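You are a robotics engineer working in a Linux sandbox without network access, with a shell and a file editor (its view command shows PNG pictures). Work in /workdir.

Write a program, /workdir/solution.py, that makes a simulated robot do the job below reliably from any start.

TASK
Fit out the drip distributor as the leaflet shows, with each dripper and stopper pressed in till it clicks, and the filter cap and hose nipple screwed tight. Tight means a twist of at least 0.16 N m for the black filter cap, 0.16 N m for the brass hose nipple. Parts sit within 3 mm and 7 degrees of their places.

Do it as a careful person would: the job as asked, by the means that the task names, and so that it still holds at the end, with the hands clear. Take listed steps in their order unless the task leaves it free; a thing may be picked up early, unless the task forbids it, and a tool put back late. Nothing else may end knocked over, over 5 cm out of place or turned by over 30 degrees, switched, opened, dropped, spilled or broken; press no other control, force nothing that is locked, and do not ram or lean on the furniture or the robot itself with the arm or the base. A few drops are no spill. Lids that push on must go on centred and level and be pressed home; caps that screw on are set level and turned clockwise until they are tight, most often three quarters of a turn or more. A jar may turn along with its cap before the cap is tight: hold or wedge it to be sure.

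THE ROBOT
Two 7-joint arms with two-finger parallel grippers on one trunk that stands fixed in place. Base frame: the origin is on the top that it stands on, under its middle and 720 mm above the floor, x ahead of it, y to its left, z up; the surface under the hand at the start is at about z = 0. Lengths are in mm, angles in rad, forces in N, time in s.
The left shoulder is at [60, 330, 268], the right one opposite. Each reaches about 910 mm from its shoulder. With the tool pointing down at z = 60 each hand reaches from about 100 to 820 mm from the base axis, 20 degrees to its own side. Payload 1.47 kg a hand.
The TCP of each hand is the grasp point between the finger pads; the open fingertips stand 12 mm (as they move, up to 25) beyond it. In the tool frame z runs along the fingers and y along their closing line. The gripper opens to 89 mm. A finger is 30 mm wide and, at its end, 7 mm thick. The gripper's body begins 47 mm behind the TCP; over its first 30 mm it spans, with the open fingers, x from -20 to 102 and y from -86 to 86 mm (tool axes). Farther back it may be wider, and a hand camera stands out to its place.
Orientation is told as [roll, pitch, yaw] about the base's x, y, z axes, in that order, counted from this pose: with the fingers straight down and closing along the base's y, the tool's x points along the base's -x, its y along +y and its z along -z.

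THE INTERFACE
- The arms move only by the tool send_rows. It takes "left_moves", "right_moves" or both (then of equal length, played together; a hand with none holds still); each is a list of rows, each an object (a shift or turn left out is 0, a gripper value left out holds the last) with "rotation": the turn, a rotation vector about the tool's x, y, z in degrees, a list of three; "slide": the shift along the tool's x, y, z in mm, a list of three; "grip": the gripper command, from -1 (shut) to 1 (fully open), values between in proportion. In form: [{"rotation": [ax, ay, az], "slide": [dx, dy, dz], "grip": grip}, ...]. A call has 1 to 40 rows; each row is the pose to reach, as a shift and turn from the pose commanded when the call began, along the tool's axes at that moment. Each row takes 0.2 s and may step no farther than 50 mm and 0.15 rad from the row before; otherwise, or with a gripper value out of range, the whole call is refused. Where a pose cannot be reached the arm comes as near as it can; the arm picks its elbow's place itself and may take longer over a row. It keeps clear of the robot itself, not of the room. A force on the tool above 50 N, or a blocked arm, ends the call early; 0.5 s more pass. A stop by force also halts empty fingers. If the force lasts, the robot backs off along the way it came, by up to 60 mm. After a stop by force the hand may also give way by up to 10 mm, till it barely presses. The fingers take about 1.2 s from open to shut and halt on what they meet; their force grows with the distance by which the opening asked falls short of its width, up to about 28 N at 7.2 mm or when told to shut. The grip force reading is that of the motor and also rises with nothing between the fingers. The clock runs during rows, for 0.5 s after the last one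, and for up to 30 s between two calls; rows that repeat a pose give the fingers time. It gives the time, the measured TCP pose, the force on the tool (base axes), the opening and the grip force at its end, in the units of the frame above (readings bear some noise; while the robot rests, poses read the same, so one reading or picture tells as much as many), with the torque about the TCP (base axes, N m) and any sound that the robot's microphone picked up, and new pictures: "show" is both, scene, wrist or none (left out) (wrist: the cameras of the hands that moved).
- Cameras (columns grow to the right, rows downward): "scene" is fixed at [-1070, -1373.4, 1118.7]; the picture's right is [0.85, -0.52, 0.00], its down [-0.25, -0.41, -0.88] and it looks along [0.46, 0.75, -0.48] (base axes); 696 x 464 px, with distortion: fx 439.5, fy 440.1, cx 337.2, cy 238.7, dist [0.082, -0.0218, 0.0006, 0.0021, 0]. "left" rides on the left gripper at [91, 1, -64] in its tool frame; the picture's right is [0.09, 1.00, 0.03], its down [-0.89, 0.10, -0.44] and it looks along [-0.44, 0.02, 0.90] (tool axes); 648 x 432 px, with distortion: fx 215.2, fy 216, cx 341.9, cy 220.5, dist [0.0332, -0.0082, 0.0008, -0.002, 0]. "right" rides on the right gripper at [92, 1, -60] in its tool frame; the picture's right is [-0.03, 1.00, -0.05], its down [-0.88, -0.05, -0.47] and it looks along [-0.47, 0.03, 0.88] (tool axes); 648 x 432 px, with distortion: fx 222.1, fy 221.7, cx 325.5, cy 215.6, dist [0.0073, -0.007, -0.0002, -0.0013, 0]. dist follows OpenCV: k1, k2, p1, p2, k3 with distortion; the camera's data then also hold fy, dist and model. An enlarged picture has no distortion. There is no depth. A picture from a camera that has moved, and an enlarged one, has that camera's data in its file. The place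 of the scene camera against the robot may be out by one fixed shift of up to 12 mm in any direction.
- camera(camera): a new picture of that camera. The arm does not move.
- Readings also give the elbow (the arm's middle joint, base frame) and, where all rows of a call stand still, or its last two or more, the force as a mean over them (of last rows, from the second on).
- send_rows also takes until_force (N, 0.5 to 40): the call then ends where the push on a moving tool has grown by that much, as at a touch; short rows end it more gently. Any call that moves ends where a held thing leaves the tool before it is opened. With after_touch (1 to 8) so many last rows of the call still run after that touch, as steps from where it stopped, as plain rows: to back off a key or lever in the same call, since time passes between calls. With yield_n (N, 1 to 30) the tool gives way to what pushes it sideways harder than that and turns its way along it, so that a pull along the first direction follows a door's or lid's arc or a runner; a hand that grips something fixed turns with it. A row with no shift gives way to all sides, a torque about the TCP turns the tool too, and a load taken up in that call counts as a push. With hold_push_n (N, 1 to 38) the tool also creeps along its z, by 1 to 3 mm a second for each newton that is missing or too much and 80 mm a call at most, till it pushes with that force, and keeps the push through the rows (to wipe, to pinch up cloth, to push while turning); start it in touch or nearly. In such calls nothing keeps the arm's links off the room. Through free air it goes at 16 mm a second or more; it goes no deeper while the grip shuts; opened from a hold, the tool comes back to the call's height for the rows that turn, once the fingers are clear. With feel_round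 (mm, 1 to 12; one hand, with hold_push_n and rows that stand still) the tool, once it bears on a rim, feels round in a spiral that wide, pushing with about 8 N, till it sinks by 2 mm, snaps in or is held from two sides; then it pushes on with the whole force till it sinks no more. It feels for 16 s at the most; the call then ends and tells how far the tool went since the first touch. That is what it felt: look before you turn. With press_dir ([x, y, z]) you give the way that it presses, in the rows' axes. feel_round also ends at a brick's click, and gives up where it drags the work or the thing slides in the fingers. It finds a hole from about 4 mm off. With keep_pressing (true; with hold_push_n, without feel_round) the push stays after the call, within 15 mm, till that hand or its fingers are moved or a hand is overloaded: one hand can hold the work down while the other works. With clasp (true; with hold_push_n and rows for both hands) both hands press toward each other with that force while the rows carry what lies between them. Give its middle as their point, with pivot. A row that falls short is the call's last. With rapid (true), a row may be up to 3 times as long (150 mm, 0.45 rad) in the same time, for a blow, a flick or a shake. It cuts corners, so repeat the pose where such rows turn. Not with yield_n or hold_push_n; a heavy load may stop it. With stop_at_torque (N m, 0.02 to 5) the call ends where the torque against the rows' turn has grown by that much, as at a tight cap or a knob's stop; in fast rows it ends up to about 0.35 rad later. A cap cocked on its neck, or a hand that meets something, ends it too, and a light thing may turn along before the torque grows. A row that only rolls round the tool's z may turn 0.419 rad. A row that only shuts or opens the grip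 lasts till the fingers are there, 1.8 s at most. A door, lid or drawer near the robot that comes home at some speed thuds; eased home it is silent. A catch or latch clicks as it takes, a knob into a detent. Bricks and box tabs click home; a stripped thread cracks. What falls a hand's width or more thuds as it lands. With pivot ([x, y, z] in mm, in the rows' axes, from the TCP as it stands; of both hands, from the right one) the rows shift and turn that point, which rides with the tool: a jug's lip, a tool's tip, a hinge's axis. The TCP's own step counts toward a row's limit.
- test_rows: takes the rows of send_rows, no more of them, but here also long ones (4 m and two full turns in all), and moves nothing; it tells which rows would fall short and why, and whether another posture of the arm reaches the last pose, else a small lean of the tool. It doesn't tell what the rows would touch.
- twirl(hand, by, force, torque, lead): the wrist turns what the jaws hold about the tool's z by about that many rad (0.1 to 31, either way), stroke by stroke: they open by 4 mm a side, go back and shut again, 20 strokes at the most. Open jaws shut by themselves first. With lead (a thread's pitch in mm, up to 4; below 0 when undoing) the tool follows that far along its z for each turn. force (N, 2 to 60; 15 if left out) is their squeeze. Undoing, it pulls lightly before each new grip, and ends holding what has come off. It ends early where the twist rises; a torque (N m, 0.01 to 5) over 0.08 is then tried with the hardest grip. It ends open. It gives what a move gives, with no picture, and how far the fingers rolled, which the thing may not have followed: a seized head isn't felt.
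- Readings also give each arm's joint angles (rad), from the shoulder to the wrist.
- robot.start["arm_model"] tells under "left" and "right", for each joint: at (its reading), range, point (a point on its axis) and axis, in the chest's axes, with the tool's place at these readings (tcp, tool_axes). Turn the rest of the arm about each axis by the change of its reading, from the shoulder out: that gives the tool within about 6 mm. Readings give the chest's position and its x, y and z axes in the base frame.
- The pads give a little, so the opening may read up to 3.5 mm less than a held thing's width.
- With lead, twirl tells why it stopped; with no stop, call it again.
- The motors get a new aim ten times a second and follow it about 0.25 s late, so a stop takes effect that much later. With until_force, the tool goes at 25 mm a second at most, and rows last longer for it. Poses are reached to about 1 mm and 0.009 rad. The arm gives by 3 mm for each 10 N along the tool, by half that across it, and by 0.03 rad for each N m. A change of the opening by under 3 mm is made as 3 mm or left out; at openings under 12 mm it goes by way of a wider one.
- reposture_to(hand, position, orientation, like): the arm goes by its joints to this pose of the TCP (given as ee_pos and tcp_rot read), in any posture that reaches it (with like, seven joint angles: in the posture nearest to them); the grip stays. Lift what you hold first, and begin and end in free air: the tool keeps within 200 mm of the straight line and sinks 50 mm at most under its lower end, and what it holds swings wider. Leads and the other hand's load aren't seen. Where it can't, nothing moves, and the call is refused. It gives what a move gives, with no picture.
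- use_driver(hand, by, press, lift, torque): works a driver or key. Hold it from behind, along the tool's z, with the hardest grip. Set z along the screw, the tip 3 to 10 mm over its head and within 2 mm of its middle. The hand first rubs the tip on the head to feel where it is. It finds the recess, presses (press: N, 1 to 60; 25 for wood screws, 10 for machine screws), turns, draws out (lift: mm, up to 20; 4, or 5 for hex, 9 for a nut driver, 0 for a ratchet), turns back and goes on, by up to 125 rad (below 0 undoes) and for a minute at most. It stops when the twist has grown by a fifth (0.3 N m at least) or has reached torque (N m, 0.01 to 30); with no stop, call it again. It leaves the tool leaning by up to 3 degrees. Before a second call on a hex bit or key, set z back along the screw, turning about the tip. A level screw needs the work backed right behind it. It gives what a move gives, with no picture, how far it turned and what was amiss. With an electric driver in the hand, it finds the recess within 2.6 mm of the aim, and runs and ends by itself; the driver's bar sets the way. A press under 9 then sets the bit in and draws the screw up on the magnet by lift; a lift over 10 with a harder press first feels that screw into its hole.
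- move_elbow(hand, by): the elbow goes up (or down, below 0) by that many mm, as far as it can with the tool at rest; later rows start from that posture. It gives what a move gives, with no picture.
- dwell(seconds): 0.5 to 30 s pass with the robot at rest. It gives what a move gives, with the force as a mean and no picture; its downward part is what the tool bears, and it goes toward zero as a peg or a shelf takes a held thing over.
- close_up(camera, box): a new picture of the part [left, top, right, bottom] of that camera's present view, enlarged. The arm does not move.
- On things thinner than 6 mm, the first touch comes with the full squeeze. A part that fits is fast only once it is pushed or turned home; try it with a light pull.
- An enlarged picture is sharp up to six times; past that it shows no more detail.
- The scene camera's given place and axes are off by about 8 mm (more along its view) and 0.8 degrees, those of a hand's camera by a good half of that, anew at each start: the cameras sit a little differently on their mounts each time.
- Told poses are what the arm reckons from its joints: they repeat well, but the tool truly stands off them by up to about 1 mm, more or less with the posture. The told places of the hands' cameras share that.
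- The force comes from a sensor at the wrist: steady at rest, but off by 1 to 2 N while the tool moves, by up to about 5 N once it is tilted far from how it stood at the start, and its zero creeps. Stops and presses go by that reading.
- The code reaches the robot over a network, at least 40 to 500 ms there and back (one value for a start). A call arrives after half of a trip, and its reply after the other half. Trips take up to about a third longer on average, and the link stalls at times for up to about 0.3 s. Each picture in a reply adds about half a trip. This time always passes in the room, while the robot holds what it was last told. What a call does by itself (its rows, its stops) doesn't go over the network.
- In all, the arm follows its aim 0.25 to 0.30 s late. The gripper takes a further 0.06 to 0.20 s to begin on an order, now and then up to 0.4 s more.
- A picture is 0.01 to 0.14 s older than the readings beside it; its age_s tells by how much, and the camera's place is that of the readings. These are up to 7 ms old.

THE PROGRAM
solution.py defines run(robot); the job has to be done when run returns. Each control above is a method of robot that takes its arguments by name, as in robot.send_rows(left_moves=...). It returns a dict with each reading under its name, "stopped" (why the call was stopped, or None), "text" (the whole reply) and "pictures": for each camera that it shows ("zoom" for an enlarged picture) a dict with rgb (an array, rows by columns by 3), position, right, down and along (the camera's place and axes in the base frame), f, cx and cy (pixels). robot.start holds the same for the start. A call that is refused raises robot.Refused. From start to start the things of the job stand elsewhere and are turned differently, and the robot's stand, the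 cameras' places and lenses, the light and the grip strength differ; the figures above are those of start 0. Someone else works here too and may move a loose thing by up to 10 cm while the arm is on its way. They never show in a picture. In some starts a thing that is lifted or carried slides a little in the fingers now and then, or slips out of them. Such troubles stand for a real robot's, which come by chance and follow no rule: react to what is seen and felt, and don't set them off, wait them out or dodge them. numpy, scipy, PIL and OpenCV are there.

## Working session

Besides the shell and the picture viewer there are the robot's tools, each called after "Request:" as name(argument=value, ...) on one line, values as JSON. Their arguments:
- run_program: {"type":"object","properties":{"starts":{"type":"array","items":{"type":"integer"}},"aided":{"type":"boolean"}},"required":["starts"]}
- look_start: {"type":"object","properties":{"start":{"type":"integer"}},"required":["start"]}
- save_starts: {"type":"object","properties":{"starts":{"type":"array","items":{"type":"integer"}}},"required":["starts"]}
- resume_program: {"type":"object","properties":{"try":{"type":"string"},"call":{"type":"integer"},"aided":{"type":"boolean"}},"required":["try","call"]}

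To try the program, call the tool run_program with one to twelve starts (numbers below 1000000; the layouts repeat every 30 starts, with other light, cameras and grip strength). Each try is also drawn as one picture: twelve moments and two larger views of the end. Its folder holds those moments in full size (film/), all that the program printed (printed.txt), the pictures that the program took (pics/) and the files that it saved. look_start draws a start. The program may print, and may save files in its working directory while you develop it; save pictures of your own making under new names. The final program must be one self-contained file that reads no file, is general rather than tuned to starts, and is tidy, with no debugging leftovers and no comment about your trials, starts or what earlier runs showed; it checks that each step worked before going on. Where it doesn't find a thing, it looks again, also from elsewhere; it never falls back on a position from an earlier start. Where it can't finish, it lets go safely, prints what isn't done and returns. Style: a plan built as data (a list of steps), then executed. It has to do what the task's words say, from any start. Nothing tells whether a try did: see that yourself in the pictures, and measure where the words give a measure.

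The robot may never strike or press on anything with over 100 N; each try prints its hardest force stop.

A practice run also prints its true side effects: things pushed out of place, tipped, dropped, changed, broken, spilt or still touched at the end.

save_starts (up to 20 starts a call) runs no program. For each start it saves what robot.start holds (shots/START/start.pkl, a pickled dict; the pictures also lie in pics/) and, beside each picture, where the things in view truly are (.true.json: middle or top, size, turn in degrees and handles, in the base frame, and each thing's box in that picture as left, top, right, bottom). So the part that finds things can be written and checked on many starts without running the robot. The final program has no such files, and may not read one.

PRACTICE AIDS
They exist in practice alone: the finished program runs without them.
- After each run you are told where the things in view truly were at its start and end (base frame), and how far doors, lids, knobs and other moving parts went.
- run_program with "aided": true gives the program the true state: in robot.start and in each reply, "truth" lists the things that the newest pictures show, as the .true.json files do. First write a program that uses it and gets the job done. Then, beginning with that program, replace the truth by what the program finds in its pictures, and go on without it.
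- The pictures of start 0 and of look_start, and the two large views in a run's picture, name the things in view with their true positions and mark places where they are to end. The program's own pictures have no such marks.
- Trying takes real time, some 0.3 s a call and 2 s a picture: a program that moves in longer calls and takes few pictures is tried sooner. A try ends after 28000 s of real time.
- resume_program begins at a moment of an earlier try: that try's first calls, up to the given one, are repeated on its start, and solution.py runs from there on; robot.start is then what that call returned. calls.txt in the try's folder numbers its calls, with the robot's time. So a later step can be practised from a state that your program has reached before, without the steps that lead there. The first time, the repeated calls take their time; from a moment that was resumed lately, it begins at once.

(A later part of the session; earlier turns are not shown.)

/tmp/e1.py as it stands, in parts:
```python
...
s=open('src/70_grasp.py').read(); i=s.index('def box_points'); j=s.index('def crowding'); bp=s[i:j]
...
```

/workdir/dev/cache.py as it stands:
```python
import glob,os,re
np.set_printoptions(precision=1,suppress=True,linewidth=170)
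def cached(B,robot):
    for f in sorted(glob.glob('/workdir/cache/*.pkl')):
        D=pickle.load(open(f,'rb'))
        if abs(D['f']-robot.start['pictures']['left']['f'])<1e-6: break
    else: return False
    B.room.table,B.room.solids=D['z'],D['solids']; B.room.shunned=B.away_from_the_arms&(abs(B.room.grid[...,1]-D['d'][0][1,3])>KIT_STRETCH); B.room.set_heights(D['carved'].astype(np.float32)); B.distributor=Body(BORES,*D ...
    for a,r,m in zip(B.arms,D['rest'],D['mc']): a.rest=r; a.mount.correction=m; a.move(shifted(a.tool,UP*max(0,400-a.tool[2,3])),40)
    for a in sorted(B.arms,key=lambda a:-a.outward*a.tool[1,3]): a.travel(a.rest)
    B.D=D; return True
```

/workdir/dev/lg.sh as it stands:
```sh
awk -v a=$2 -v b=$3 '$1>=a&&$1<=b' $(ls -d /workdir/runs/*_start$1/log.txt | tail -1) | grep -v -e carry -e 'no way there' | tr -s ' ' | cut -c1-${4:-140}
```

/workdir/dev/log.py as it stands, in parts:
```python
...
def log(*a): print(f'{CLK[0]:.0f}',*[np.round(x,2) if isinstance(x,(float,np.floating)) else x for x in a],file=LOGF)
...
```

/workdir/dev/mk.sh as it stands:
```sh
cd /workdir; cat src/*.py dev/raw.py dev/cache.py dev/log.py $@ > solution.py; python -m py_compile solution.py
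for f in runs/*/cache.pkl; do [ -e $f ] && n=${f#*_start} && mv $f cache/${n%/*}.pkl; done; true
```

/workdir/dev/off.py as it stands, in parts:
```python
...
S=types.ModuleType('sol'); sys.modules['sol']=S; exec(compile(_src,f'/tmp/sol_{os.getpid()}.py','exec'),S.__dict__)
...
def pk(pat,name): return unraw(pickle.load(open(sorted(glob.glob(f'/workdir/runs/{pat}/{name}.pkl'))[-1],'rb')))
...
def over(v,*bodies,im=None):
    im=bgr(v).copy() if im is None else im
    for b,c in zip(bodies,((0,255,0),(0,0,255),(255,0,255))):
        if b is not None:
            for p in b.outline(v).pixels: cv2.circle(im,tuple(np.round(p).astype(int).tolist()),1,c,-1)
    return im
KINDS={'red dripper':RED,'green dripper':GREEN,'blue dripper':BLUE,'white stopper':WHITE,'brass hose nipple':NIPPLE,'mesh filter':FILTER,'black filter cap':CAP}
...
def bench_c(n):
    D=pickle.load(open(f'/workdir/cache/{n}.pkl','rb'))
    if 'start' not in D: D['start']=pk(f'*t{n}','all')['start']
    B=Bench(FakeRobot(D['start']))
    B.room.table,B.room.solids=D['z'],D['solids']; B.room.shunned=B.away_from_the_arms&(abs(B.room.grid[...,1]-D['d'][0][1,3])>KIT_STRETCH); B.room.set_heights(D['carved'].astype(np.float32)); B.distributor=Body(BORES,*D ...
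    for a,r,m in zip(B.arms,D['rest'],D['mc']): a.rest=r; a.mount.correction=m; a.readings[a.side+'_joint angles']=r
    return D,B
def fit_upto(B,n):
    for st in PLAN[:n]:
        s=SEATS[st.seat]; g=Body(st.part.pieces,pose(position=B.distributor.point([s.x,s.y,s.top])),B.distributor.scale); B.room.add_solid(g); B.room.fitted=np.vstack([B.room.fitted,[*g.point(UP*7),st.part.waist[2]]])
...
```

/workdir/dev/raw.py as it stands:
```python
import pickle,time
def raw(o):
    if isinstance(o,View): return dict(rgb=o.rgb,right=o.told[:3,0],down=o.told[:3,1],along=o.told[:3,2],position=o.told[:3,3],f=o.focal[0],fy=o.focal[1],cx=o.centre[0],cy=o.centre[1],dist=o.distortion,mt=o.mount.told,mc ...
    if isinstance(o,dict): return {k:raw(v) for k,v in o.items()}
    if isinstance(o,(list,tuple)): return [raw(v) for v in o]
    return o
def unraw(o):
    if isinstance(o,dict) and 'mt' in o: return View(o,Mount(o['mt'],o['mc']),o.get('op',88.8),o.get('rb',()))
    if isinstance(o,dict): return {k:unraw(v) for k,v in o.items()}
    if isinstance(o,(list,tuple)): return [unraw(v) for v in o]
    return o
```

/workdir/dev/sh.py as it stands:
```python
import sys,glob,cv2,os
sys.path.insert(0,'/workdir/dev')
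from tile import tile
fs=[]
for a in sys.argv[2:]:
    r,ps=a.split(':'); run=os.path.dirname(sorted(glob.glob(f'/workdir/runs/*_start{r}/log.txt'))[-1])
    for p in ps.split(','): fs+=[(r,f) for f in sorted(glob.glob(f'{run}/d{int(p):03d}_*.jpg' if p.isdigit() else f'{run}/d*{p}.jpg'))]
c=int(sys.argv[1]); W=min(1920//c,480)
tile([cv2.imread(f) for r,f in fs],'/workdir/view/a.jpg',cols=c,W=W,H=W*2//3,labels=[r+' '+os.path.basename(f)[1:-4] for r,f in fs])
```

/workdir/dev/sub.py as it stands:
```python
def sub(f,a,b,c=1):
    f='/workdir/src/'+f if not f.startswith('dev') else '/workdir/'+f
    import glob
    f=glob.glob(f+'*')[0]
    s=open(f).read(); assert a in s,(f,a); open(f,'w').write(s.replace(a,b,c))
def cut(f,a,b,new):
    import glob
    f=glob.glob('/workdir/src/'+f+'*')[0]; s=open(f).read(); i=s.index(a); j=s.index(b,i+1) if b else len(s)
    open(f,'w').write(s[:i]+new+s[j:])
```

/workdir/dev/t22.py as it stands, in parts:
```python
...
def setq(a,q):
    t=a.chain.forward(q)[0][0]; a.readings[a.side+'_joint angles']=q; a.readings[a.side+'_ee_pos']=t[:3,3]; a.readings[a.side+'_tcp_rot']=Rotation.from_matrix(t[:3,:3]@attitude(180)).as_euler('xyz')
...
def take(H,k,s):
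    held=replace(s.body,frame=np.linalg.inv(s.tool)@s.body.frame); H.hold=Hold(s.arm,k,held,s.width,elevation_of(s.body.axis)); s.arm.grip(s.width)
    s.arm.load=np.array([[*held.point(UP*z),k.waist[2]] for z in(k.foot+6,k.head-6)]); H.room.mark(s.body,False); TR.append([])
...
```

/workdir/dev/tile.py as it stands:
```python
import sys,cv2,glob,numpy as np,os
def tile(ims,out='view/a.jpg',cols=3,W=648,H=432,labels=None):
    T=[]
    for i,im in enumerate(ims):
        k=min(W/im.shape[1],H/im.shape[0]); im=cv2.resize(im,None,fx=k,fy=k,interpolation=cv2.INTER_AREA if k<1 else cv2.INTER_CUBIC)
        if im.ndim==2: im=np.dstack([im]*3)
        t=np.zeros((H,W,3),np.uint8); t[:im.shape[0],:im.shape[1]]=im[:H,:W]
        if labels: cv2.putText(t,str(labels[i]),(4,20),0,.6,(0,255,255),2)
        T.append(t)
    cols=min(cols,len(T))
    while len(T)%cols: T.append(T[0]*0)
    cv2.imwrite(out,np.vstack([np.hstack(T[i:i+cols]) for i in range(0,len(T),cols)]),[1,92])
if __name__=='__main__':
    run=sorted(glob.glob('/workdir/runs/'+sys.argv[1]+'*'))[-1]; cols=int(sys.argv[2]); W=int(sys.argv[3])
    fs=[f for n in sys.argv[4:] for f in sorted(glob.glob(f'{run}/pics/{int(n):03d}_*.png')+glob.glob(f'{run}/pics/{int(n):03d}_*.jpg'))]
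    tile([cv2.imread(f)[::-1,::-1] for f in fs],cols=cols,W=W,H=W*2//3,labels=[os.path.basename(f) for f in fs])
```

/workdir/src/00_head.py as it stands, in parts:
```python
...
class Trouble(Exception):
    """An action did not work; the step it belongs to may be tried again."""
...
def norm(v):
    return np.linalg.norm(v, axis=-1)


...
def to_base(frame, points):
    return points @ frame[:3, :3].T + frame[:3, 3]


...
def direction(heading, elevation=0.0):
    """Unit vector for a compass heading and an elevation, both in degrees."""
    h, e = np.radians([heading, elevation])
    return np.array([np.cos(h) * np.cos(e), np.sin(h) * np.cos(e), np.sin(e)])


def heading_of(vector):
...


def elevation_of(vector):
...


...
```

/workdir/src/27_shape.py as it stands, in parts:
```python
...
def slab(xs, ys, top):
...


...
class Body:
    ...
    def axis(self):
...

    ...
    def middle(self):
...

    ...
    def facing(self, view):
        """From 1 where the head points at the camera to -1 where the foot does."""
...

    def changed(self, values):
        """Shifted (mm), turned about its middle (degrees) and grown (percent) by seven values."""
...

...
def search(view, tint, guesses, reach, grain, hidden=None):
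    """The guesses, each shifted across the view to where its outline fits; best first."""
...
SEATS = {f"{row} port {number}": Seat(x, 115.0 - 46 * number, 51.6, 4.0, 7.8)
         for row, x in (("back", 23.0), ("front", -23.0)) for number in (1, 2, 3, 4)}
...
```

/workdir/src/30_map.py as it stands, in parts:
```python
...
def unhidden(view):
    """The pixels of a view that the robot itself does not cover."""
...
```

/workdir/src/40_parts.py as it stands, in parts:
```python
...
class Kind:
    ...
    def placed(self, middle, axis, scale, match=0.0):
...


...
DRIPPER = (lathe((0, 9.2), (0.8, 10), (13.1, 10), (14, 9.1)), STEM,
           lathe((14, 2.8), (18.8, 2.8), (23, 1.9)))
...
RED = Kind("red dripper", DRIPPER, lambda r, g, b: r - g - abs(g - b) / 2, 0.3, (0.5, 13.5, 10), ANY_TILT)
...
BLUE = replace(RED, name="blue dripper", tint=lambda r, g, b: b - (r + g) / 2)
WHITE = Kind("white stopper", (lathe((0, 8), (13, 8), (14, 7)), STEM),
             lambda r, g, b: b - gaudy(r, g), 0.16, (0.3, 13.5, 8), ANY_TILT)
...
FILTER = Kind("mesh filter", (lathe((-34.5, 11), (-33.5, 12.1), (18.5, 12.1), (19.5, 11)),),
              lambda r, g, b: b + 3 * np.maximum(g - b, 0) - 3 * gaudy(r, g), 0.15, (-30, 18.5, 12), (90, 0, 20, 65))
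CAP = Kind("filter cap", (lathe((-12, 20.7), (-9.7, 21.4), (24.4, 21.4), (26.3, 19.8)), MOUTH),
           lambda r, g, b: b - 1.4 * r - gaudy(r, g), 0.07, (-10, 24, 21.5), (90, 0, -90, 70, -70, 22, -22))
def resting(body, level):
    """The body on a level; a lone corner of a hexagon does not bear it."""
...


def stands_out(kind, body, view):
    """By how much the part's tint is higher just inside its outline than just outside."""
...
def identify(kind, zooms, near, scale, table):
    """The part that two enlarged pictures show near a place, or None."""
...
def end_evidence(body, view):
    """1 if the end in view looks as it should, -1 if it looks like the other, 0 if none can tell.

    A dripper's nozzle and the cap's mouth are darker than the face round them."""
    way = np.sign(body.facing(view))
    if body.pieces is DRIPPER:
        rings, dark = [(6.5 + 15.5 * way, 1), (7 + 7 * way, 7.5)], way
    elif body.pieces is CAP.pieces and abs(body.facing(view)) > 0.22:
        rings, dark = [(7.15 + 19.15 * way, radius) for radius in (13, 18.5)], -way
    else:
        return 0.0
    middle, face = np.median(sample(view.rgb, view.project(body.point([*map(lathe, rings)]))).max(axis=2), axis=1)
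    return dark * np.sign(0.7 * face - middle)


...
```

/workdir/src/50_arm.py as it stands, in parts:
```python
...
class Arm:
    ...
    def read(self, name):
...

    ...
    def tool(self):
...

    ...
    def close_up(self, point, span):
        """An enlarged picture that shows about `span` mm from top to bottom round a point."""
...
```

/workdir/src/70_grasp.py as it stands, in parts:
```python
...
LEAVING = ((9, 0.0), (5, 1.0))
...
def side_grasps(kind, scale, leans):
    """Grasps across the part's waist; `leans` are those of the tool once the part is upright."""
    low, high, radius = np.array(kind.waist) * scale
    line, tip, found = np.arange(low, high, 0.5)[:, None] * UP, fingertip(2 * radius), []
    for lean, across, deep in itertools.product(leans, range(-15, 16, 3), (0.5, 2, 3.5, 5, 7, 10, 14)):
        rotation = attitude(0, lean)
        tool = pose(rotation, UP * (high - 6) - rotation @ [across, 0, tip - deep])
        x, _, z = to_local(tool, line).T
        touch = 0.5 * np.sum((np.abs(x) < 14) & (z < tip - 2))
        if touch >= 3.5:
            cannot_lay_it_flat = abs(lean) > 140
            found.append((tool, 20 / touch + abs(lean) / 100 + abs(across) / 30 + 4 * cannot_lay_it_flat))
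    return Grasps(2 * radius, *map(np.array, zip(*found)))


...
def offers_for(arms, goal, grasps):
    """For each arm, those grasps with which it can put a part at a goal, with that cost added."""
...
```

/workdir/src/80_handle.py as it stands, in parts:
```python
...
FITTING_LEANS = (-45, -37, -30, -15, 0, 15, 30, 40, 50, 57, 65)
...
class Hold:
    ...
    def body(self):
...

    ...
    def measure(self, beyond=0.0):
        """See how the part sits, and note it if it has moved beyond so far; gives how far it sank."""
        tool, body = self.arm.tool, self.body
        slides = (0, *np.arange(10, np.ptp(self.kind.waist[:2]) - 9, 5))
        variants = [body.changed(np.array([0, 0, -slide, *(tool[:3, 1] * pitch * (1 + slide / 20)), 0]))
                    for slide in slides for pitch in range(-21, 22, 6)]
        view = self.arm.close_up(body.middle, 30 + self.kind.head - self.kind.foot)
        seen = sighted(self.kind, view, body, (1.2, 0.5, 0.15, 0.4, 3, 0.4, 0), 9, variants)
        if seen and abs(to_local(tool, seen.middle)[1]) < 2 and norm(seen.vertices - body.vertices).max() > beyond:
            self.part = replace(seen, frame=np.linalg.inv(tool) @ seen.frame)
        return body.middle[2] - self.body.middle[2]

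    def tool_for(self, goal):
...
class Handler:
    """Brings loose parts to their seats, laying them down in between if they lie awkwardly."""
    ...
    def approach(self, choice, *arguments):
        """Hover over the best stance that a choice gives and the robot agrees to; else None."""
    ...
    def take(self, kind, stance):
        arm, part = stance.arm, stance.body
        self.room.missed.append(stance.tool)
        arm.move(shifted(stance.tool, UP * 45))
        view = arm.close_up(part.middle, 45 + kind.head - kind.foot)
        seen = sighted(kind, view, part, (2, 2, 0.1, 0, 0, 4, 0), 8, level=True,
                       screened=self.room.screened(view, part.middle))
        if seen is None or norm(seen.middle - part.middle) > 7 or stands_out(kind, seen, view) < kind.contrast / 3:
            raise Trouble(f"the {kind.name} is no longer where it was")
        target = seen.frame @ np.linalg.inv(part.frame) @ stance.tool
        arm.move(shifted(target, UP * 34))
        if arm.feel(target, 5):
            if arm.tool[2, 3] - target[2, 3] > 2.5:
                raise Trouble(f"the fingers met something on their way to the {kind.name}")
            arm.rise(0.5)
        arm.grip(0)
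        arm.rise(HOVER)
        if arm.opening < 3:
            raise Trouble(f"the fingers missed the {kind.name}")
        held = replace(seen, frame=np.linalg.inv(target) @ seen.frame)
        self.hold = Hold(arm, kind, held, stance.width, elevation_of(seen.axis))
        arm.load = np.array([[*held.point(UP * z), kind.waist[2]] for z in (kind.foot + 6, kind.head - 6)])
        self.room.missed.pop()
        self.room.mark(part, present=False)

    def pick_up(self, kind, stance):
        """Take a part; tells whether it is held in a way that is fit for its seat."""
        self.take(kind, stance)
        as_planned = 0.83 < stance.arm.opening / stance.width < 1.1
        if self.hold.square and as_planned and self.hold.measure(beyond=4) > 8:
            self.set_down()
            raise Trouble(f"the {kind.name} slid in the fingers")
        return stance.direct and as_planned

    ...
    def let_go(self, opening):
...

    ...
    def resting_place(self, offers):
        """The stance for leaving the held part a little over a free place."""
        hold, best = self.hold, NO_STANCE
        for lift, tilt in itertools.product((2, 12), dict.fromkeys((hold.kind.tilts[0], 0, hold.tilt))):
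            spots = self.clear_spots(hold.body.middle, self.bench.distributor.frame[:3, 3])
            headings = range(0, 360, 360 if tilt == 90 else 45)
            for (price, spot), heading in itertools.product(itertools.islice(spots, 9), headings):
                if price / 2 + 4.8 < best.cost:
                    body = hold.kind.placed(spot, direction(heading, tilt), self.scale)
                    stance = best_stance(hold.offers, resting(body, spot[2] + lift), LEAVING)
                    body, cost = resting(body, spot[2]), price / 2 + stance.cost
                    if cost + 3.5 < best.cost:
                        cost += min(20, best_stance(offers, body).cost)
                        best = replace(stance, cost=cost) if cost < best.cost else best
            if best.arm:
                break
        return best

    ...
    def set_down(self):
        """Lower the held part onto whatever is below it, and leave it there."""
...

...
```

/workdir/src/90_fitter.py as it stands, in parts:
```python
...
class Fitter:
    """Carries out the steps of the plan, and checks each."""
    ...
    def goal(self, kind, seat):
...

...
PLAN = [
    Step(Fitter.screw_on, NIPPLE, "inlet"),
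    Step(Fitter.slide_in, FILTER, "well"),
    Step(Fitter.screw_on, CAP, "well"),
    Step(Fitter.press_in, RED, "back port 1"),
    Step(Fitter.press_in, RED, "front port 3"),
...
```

```bash
cd /workdir && sh dev/lg.sh 56 145 260 170; echo; sh dev/lg.sh 56 1035 1090 170; echo;  sh dev/lg.sh 56 1250 1320 170; echo; sh dev/lg.sh 56 1380 1750 170 | grep -e identify -e choose; echo;  sh dev/lg.sh 59 612 900 170 | grep -e identify -e choose; python dev/sh.py 4 57:8,11,17,21,24,25,29,30
```

```text
145 surveyed [ 274.8 -388.3 -4.8] 1.06 -4.86
145 STEP hose nipple at the inlet
167 identify hose nipple [ 366. -280. 12.] [ 364.5 -282.7 8. ] h109 e0 m0.95 #1
167 choose left 5.83 rough phi-90 skew0 play16
185 hover [-0.2 1.3 -0. ] [ 0. 0. -0.1] m0.95 s0.59 #2
193 STOP send_rows stopped in row 4 (left hand): the held thing left the tool; the commanded pose is now the measured one [-0.2 -0.2 -0.3]
193 TROUBLE the left hand was stopped: stopped in row 4 (left hand): the held thing left the tool; the commanded pose is now the measured one
216 identify hose nipple [ 364.5 -282.7 8. ] [ 366.7 -282.6 8. ] h109 e0 m0.94 #3
216 choose right 7.59 rough phi120 skew0 play16
225 hover [ 0.2 0.7 -0. ] [ 0. 0. -0.5] m0.83 s0.53 #4
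233 took 0.11
233 hand [ 0.5 -0. 0.9] [ 0.1 0.6 -0.2] m0.95 s0.51 #5
241 touch 3 [ 0.3 -0.5 4.6]
245 laid
260 identify hose nipple [ 404. -360. 8.] [ 404.3 -360.4 8. ] h90 e0 m0.93 #6
260 choose left 3.77 direct phi-37 skew0 play16

1035 check [-1.1 -1. -0.2] [ 0.3 0.8 -0.3] m0.81 s0.91 #29
1035 STEP red dripper at the front port 3
1052 identify red dripper [ 154. -526. 9.7] [ 150.2 -529.1 5.7] h123 e0 m0.99 #30
1052 choose right 6.79 rough phi-105 skew0 play16
1062 hover [-1.2 -0. -0.1] [0. 0. 0.1] m0.84 s0.95 #31
1070 TROUBLE the fingers missed the red dripper
1088 identify red dripper [ 150.2 -529.1 5.7] None #32

1260 identify red dripper [ 404. -420. 5.7] [ 403.5 -418.9 5.7] h90 e0 m0.98 #45
1260 choose right 3.39 direct phi-37 skew-0 play16
1274 hover [-0.3 -0.5 -0. ] [0. 0. 0.2] m0.91 s0.78 #46
1283 STOP send_rows stopped in row 6 (right hand): the held thing left the tool; the commanded pose is now the measured one [ 0.8 -1.2 1.5]
1283 TROUBLE the right hand was stopped: stopped in row 6 (right hand): the held thing left the tool; the commanded pose is now the measured one
1298 identify red dripper [ 403.5 -418.9 5.7] None #47
1307 identify red dripper [ 410. -472. 9.7] [ 406. -477. 5.7] h-85 e0 m0.99 #48
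1307 choose right 4.09 direct phi65 skew0 play16
1320 hover [ 0.3 -0.4 -0. ] [0. 0. 0.1] m0.90 s0.86 #49

1395 identify blue dripper [ 138. -692. 9.7] [ 135. -695.3 7.3] h89 e-38 m0.97 #54
1395 choose right 6.31 rough phi-135 skew-0 play16
1443 identify blue dripper [ 152. -684. 7.3] [ 157.9 -682.4 7.3] h111 e-38 m0.99 #57
1443 choose right 7.85 rough phi-135 skew0 play16
1488 identify blue dripper [ 152. -684. 7.3] [ 149.6 -684.2 7.3] h131 e-37 m0.98 #60
1488 choose right 10.67 rough phi-135 skew-0 play16
1532 identify blue dripper [ 152. -684. 7.3] [ 151.7 -684.6 7.3] h134 e-38 m0.99 #63
1532 choose right 15.29 rough phi-135 skew-0 play16
1576 identify blue dripper [ 152. -684. 7.3] [ 150.8 -683.6 7.3] h135 e-37 m0.98 #66
1576 choose right 22.65 rough phi-135 skew0 play16
1620 identify blue dripper [ 152. -684. 7.3] [ 151.9 -683.8 7.3] h137 e-37 m0.98 #69
1620 choose right 34.44 rough phi-135 skew-0 play16
1665 identify blue dripper [ 140. -612. 7.3] [ 141.7 -607.7 7.3] h154 e-37 m0.99 #72
1665 choose right 53.26 rough phi105 skew0 play16
1721 identify blue dripper [ 140. -612. 5.7] [ 141. -611. 5.7] h-180 e0 m0.99 #75
1721 choose right 4.45 direct phi-30 skew-0 play16

629 identify red dripper [ 124. -550. 12.3] [ 122.8 -548.5 9.9] h108 e-38 m0.98 #17
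629 choose right 7.85 rough phi-120 skew-0 play16
672 identify red dripper [ 92. -564. 9.8] [ 90.5 -564.7 9.9] h85 e-38 m0.99 #20
672 choose right 9.35 rough phi120 skew-0 play16
712 identify red dripper [ 92. -564. 9.8] [ 101.6 -559.3 9.9] h134 e-38 m0.98 #23
712 choose right 13.07 rough phi-135 skew-0 play10
754 identify red dripper [ 104. -648. 9.8] [ 104.4 -648.3 9.8] h136 e-37 m0.98 #26
754 choose right 15.57 rough phi-135 skew-0 play16
791 identify red dripper [ 104. -648. 9.8] [ 104.6 -649.7 9.8] h136 e-37 m0.98 #29
791 choose right 22.91 rough phi-135 skew0 play16
829 identify red dripper [ 104. -648. 9.8] [ 105.2 -648.5 9.9] h138 e-37 m0.97 #32
829 choose right 34.57 rough phi-105 skew-0 play16
874 identify red dripper [ 104. -720. 8.3] [ 104.2 -720.5 8.3] h135 e0 m0.99 #35
874 choose right 3.63 direct phi-30 skew0 play16
```

View /workdir/view/a.jpg

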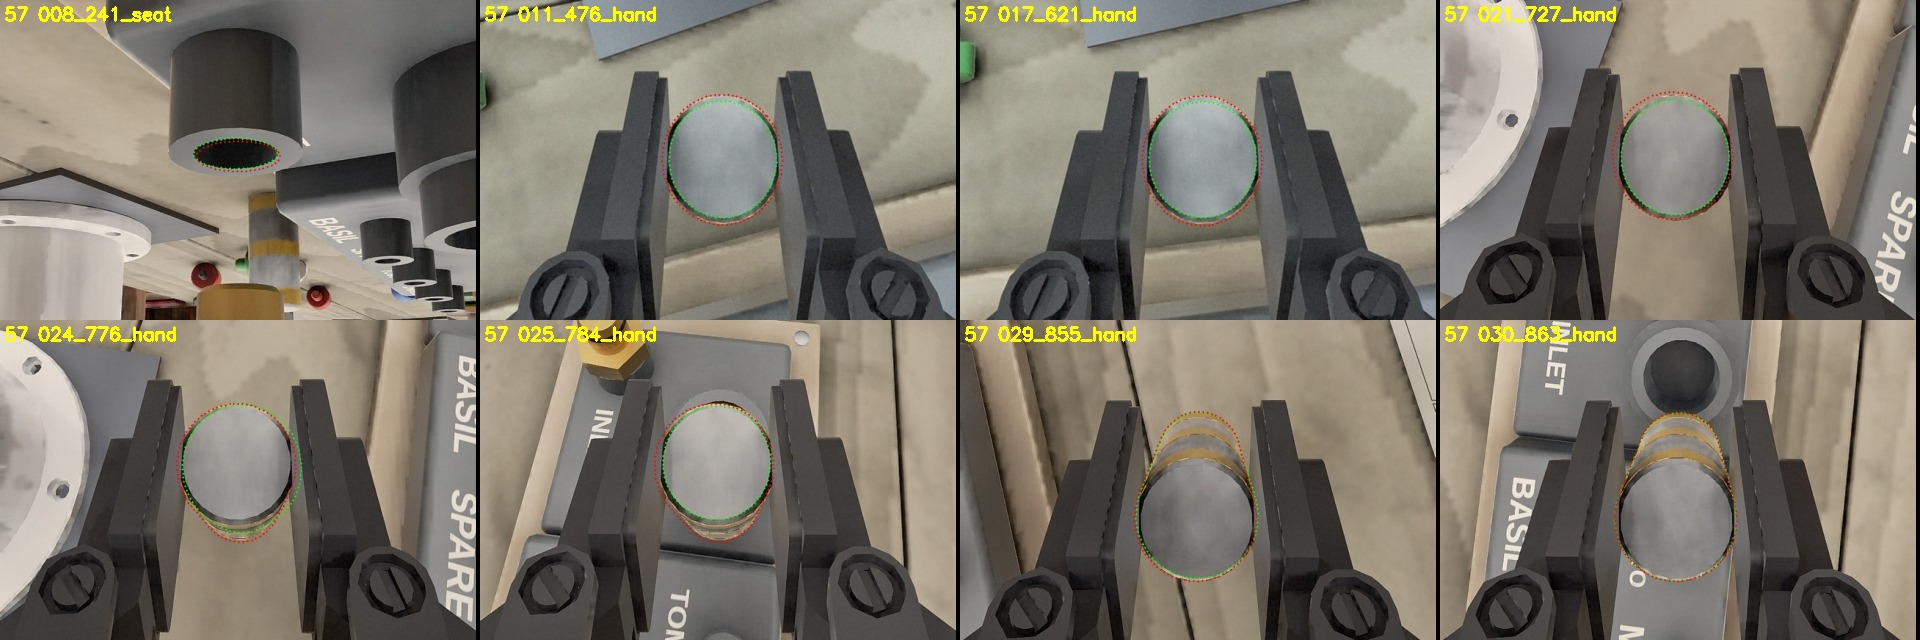

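```bash
cd /workdir && python - <<'E'
exec(open('dev/sub.py').read())
sub('80','''        slides = (0, *np.arange(10, np.ptp(self.kind.waist[:2]) - 9, 5))
        variants = [body.changed(np.array([0, 0, -slide, *(tool[:3, 1] * pitch * (1 + slide / 20)), 0]))
                    for slide in slides for pitch in range(-21, 22, 6)]
        view = self.arm.close_up(body.middle, 30 + self.kind.head - self.kind.foot)
''','''        view = self.arm.close_up(body.middle, 30 + self.kind.head - self.kind.foot)
        end_on = body.facing(view) > 0.96  # a slide does not show then
        slides = (0,) if end_on else (0, *np.arange(10, np.ptp(self.kind.waist[:2]) - 9, 5))
        variants = [body.changed(np.array([0, 0, -slide, *(tool[:3, 1] * pitch * (1 + slide / 20)), 0]))
                    for slide in slides for pitch in range(-21, 22, 6)]
''')
sub('80','''            self.set_down()
            raise Trouble(f"the {kind.name} slid''','''            self.room.missed.append(stance.tool)
            self.set_down()
            raise Trouble(f"the {kind.name} slid''')
sub('80','''        for lift, tilt in itertools.product((2, 12), dict.fromkeys((hold.kind.tilts[0], 0, hold.tilt))):
''','''        tilts = dict.fromkeys((hold.kind.tilts[0], 0, hold.tilt))
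        for tilt, lift in itertools.product(tilts, (2, 7, 14)):
''')
sub('70','''            cannot_lay_it_flat = abs(lean) > 140
            found.append((tool, 20 / touch + abs(lean) / 100 + abs(across) / 30 + 4 * cannot_lay_it_flat))
''','''            cost = 20 / touch + abs(lean) / 100 + abs(across) / 30
            if abs(lean) > 70:  # the part is to be laid flat, so the hand should not reach below it
                corners = to_base(tool, slab((-15, 15), (0,), tip))[:, 0] * np.sign(rotation[0, 2])
                cost += max(0, corners.max() - radius) / 3 + 4 * (abs(lean) > 140)
            found.append((tool, cost))
''')
E
cat > dev/t28.py <<'E'
exec(open('/workdir/dev/t22.py').read().split('CR=[]')[0])
def go(n,upto,k,xyz,h,e):
    D,B=bench_c(n); fit_upto(B,upto); H=Handler(B); sc=H.scale
    for a in B.arms: setq(a,a.rest)
    p=resting(k.placed(np.array(xyz),direction(h,e),sc),B.room.table); g=Fitter.goal(types.SimpleNamespace(bench=B,scale=sc),k,SEATS[PLAN[upto].seat]); det=3.
    print(n,k.name,e,end=': ')
    for i in range(5):
        of=list(offers_for(B.arms,g,side_grasps(k,sc,FITTING_LEANS))); s=H.approach(H.choose,k,p,of,det)
        if not s: print('none',end=''); break
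        x=p.axis@s.tool[:3,:3]; print(s.arm.side[0],round(s.cost,1),s.direct,f'phi{np.degrees(np.arctan2(x[0],-x[2])):.0f} skew{np.degrees(np.arcsin(x[1])):.0f}',end=' ')
        take(H,k,s); t=s.direct and H.approach(best_stance,H.hold.offers,g,LEAVING)
        if t: print('DONE',end=''); break
        t0=time.time(); t=H.approach(H.resting_place,of); H.let_go(40); p=resting(t.body,B.room.table); det*=1.6
        print(f'laid e{elevation_of(p.axis):.0f} lift{t.body.middle[2]-p.middle[2]:.0f} ({time.time()-t0:.0f}s) |',end=' ')
    print(flush=True)
if __name__=='__main__':
    go(57,3,RED,[442.5,135.5,10],1,-37); go(57,3,RED,[415.5,225.5,10],1,-37); go(56,6,BLUE,[135,-695,7],89,-38); go(59,3,RED,[122.8,-548.5,9.9],108,-38)
    go(59,3,RED,[122.8,-548.5,9.9],108,31); go(59,9,WHITE,[319,-539,9.9],108,-90); go(59,2,CAP,[380,-150,9.9],108,-90); go(59,2,CAP,[380,-150,9.9],108,0); go(59,1,FILTER,[380,-150,9.9],108,0)
E
python dev/t28.py; sh dev/lg.sh 54 661 700 150 | head; awk '$2>=694 && $2<=702' runs/043_start54/calls.txt | cut -c1-250; python dev/sh.py 3 54:19,20,21
```

```text
57 red dripper -37: r 7.2 False phi-135 skew0 laid e0 lift2 (1s) | l 4.5 True phi65 skew-0 DONE
57 red dripper -37: r 6.1 False phi-120 skew0 laid e0 lift2 (0s) | l 3.6 True phi-37 skew0 DONE
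56 blue dripper -38: r 6.6 False phi-135 skew-0 laid e0 lift2 (2s) | r 4.1 True phi50 skew-0 DONE
59 red dripper -38: r 8.0 False phi-135 skew0 laid e0 lift2 (3s) | l 3.7 True phi65 skew-0 DONE
59 red dripper 31: r 4.9 True phi57 skew-0 DONE
59 white stopper -90: r 11.5 False phi180 skew0 laid e-90 lift2 (6s) | l 11.8 False phi-120 skew-0 laid e0 lift14 (4s) | r 5.7 True phi-37 skew0 DONE
59 filter cap -90: l 5.7 False phi-135 skew0 laid e0 lift2 (1s) | r 2.9 True phi-45 skew0 DONE
59 filter cap 0: l 2.4 True phi-45 skew0 DONE
59 mesh filter 0: r 5.2 False phi-75 skew0 laid e0 lift2 (1s) | l 4.2 True phi-30 skew0 DONE
661 STEP red dripper at the back port 1
681 identify red dripper [ 40. 196. 3.7] [ 35.8 198.4 -0.3] h103 e0 m1.00 #19
681 choose left 9.08 rough phi-90 skew0 play16
695 hover [-1.8 1.5 0. ] [ 0. 0. -0.3] m0.97 s0.91 #20
700 STOP send_rows stopped in row 1 (left hand): the force on the tool passed its limit at 50 N (the readings are from after the stop); the commanded 
409 694.8 s send_rows
410 694.9 s close_up
411 696.0 s send_rows
412 698.5 s send_rows
413 700.4 s send_rows
414 701.3 s send_rows
```

View /workdir/view/a.jpg

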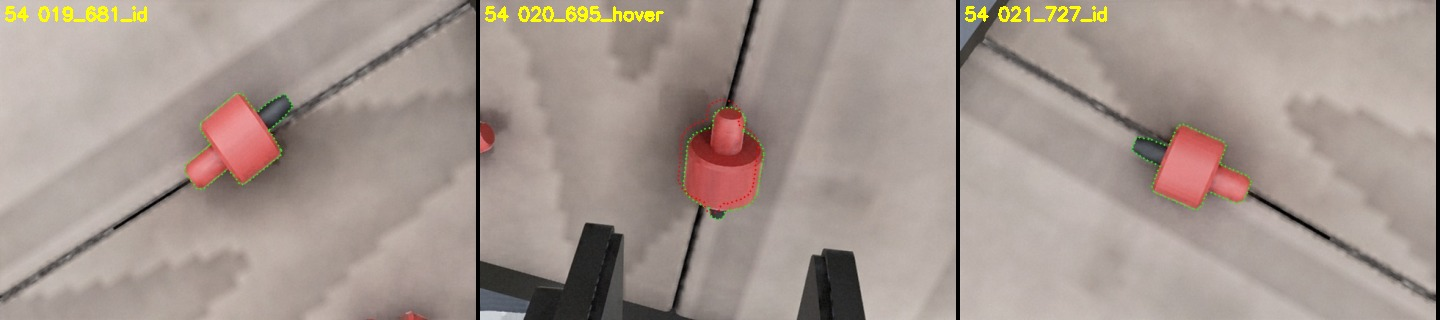

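```bash
cd /workdir && python - <<'E'
exec(open('dev/sub.py').read())
sub('70','cost += max(0, corners.max() - radius) / 3 + 4 * (abs(lean) > 140)','cost += max(0, corners.max() - radius) / 3 + max(0, 6 - deep) / 3 + 4 * (abs(lean) > 140)')
E
python dev/t28.py; sh dev/mk.sh; sh dev/lg.sh 58 1077 1400 150 | grep -e identify -e TROUB| head -40; sh dev/lg.sh 56 280 500 150 | grep -v "twirl.* $"
```

```text
57 red dripper -37: r 7.4 False phi-135 skew0 laid e0 lift2 (1s) | l 4.5 True phi65 skew-0 DONE
57 red dripper -37: r 6.2 False phi-120 skew0 laid e0 lift2 (0s) | l 3.6 True phi-37 skew0 DONE
56 blue dripper -38: r 6.6 False phi-135 skew-0 laid e0 lift2 (2s) | r 4.1 True phi50 skew-0 DONE
59 red dripper -38: r 8.0 False phi-135 skew0 laid e0 lift2 (3s) | l 3.7 True phi65 skew-0 DONE
59 red dripper 31: r 4.9 True phi57 skew-0 DONE
59 white stopper -90: r 12.0 False phi180 skew0 laid e-90 lift2 (6s) | l 12.6 False phi-120 skew-0 laid e0 lift14 (4s) | r 5.7 True phi-37 skew0 DONE
59 filter cap -90: l 6.2 False phi-135 skew0 laid e0 lift2 (1s) | r 2.9 True phi-45 skew0 DONE
59 filter cap 0: l 2.4 True phi-45 skew0 DONE
59 mesh filter 0: r 5.2 False phi-75 skew0 laid e0 lift2 (1s) | l 4.2 True phi-30 skew0 DONE
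1096 identify red dripper [ 332. -542. 11.3] None #35
1110 identify red dripper [ 550. -706. 11.3] None #36
1124 identify red dripper [ 536. -456. 11.3] None #37
1140 identify red dripper [ 500. -706. 11.3] None #38
1151 identify red dripper [ 508. -870. 11.3] None #39
1162 identify red dripper [ 488. -628. 11.3] None #40
1172 identify red dripper [ 500. -792. 11.3] None #41
1183 identify red dripper [ 520. -658. 11.3] None #42
1197 identify red dripper [ 592. -520. 11.3] None #43
1215 identify red dripper [ 592. -574. 11.3] None #44
1279 identify red dripper [ 334. -542. 11.3] [ 333.6 -546.1 7.3] h23 e0 m0.96 #45
1331 identify red dripper [ 392. -348. 7.3] [ 392.3 -348.1 7.3] h90 e0 m0.99 #48
1383 TROUBLE the red dripper did not go into its seat
285 took 0.11
285 hand [-0.2 0.1 0.3] [ 0.2 -0.9 -0.2] m0.88 s0.56 #8
294 hand [-0. -0.2 0.2] [ 0.3 -1.1 -0.2] m0.75 s0.55 #9
294 seat [-0.4 1. -0.4] #10
303 touch 4 [ 0.9 0. 10.7]
326 over right -45 0
348 TROUBLE the right hand fell short
366 over right -135 0
370 touch 3 [ 0.4 0.8 12.7]
370 height 5.68
386 over right 15 0
```

```bash
cd /workdir && cat > dev/t29.py <<'E'
exec(open('/workdir/dev/off.py').read())
ims=[]
for a in sys.argv[1:]:
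    n,i=a.split(':'); name,Z,near,sc,tb=pk(f'*t{n}',f'k{int(i):03d}_id'); k=next(k for k in KINDS.values() if k.name==name)
    F=[]; rf=S.refine
    def r(*a,**kw): b=rf(*a,**kw); F.append(b); return b
    S.refine=r; res=S.identify(k,Z,near,sc,tb); S.refine=rf
    print(a,name,near,res and res.middle)
    for b in F: print('  ',b.middle,round(heading_of(b.axis)),round(elevation_of(b.axis)),round(b.match,2),[round(stands_out(k,b,v),2) for v in Z])
    for v in Z:
        im=over(v,*F[:1]); im[~unhidden(v)]//=2; ims.append(cv2.resize(im,(480,320)))
ims+=[ims[0]*0]*(-len(ims)%4)
cv2.imwrite('view/a.jpg',np.vstack([np.hstack(ims[i:i+4]) for i in range(0,len(ims),4)]))
E
cat > dev/missed.py <<'E'
import glob,re,sys,numpy as np
for f in sorted(glob.glob(f'runs/{sys.argv[1]}/log.txt')):
    N=[]
    for l in open(f):
        m=re.search(r'identify (\w+ \w+) \[(.*?)\] (None|\[(.*?)\]).*#(\d+)',l)
        if not m: continue
        p=np.array(m[2].split(),float)
        if m[3]=='None': N.append((m[1],p,m[5]))
        else:
            q=np.array(m[4].split(),float)
            for k,p0,i in N:
                if k==m[1] and np.linalg.norm((p0-q)[:2])<15: print(f.split('start')[1].split('/')[0]+':'+i,end=' ')
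E
python dev/t29.py $(python dev/missed.py '04[23]*')
```

```text
58:35 red dripper [ 332.   -542.     11.34] None
   [ 331.92 -546.69    4.09] 28 -39 0.65 [0.86, 0.87]
   [ 331.23 -546.85    2.19] 28 -40 0.62 [0.8, 0.86]
   [ 332.82 -546.24    5.49] 26 -28 0.62 [0.92, 0.86]
   [ 329.98 -546.63   -1.99] 175 -60 0.53 [0.76, 0.85]
```

View /workdir/view/a.jpg

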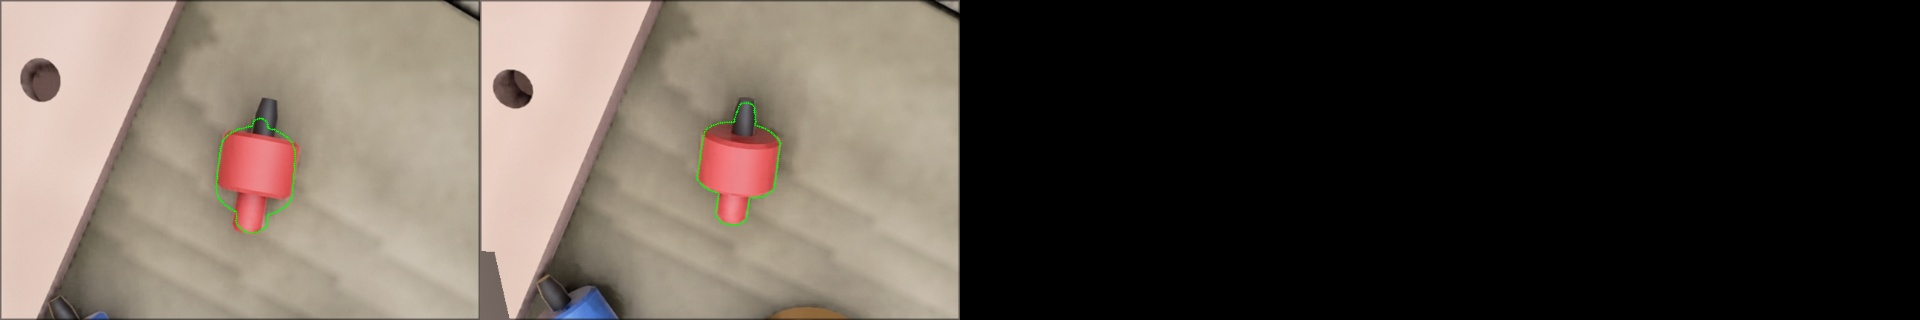

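```bash
cd /workdir && python - <<'E'
exec(open('dev/sub.py').read())
sub('40','''    if body.pieces is DRIPPER:
        rings''','''    if body.pieces is DRIPPER:
        if abs(body.facing(view)) < 0.5:  # from the side, the outline tells
            return 1.0
        rings''')
E
python dev/t29.py 58:35; cat dev/t6.py | head -30; sh dev/mk.sh
```

```text
58:35 red dripper [ 332.   -542.     11.34] [ 333.54 -546.06    7.34]
   [ 333.71 -546.18    8.47] 23 0 0.98 [0.93, 0.85]
   [ 333.54 -546.06    7.34] 23 0 0.99 [0.91, 0.81]
   [ 331.92 -546.69    4.09] 28 -39 0.65 [0.86, 0.87]
   [ 333.7  -546.17    8.43] 23 0 0.98 [0.93, 0.84]
   [ 333.54 -546.06    7.34] 23 0 0.99 [0.91, 0.81]
   [ 331.23 -546.85    2.19] 28 -40 0.62 [0.8, 0.86]
exec(open('dev/off.py').read())
ST={};FP=[]
def crop(V,p):
    v=min([v for v in V if v.shows(p,30) and unhidden(v)[tuple(v.project(p).astype(int)[::-1])]] or V,key=lambda v:norm(v.pose[:3,3]-p)); return cv2.getRectSubPix(bgr(v,1),(60,60),tuple(v.project(p).tolist()))
for n in (list(map(int,sys.argv[1:])) or alls()):
    D,R=room_of(n); sc=D['d'][1]; c=D['d'][0][:3,3]; out=[]
    for name,k in KINDS.items():
        P=sorted([(s,p) for s,p in likely_places(k,D['views'],R,sc) if abs(p[1]-c[1])<560],key=lambda x:-x[0])
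        T=[np.array(t['centre']) for t,_,_ in D['parts'] if t['name']==name]
        if k in(WHITE,CAP): FP.extend((f'{n} {name[:3]} {s:.2f} '+('T' if min(norm((p-t)[:2]) for t in T)<16 else ''),crop(D['views'],p)) for s,p in P[:6 if k is WHITE else 3])
        out.append(name.split()[0]+':'+','.join(str(next((i for i,(s,p) in enumerate(P) if norm((p-t)[:2])<16),'-')) for t in T))
    print(n,*out)
    for t,Z,W in D['parts']:
        k=KINDS[t['name']]; t0=time.time(); b=identify(k,Z,np.array(t['centre'])+[6,-5,4],sc,D['z'])
        if b is None: print('   MISS',t['name'],t['centre'],t['tilt']); continue
        V=b.vertices; e=b.point([0,0,(k.head+k.foot)/2])-t['centre']; dt=90-elevation_of(b.axis)-t['tilt']
        g=refine(b,[colour_sight(v,None) for v in Z],(4,4,4,15,15,15,5),(.7,.5))
        ST.setdefault(t['name'],[]).append([b.match,max(stands_out(k,b,v) for v in Z),*e,dt,V[:,2].min()-D['z'],g.scale/sc,time.time()-t0])
        if norm(e)>3 or abs(dt)>5 or b.match<.7: print('   ',t['name'],t['centre'],t['tilt'],e,round(dt),round(b.match,2))
for k,v in ST.items(): print(k[:9],np.min(v,0)[:2],np.mean(v,0),np.std(v,0)[2:7])
tile([f[1] for f in FP],cols=12,W=160,H=130,labels=[f[0] for f in FP])
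```

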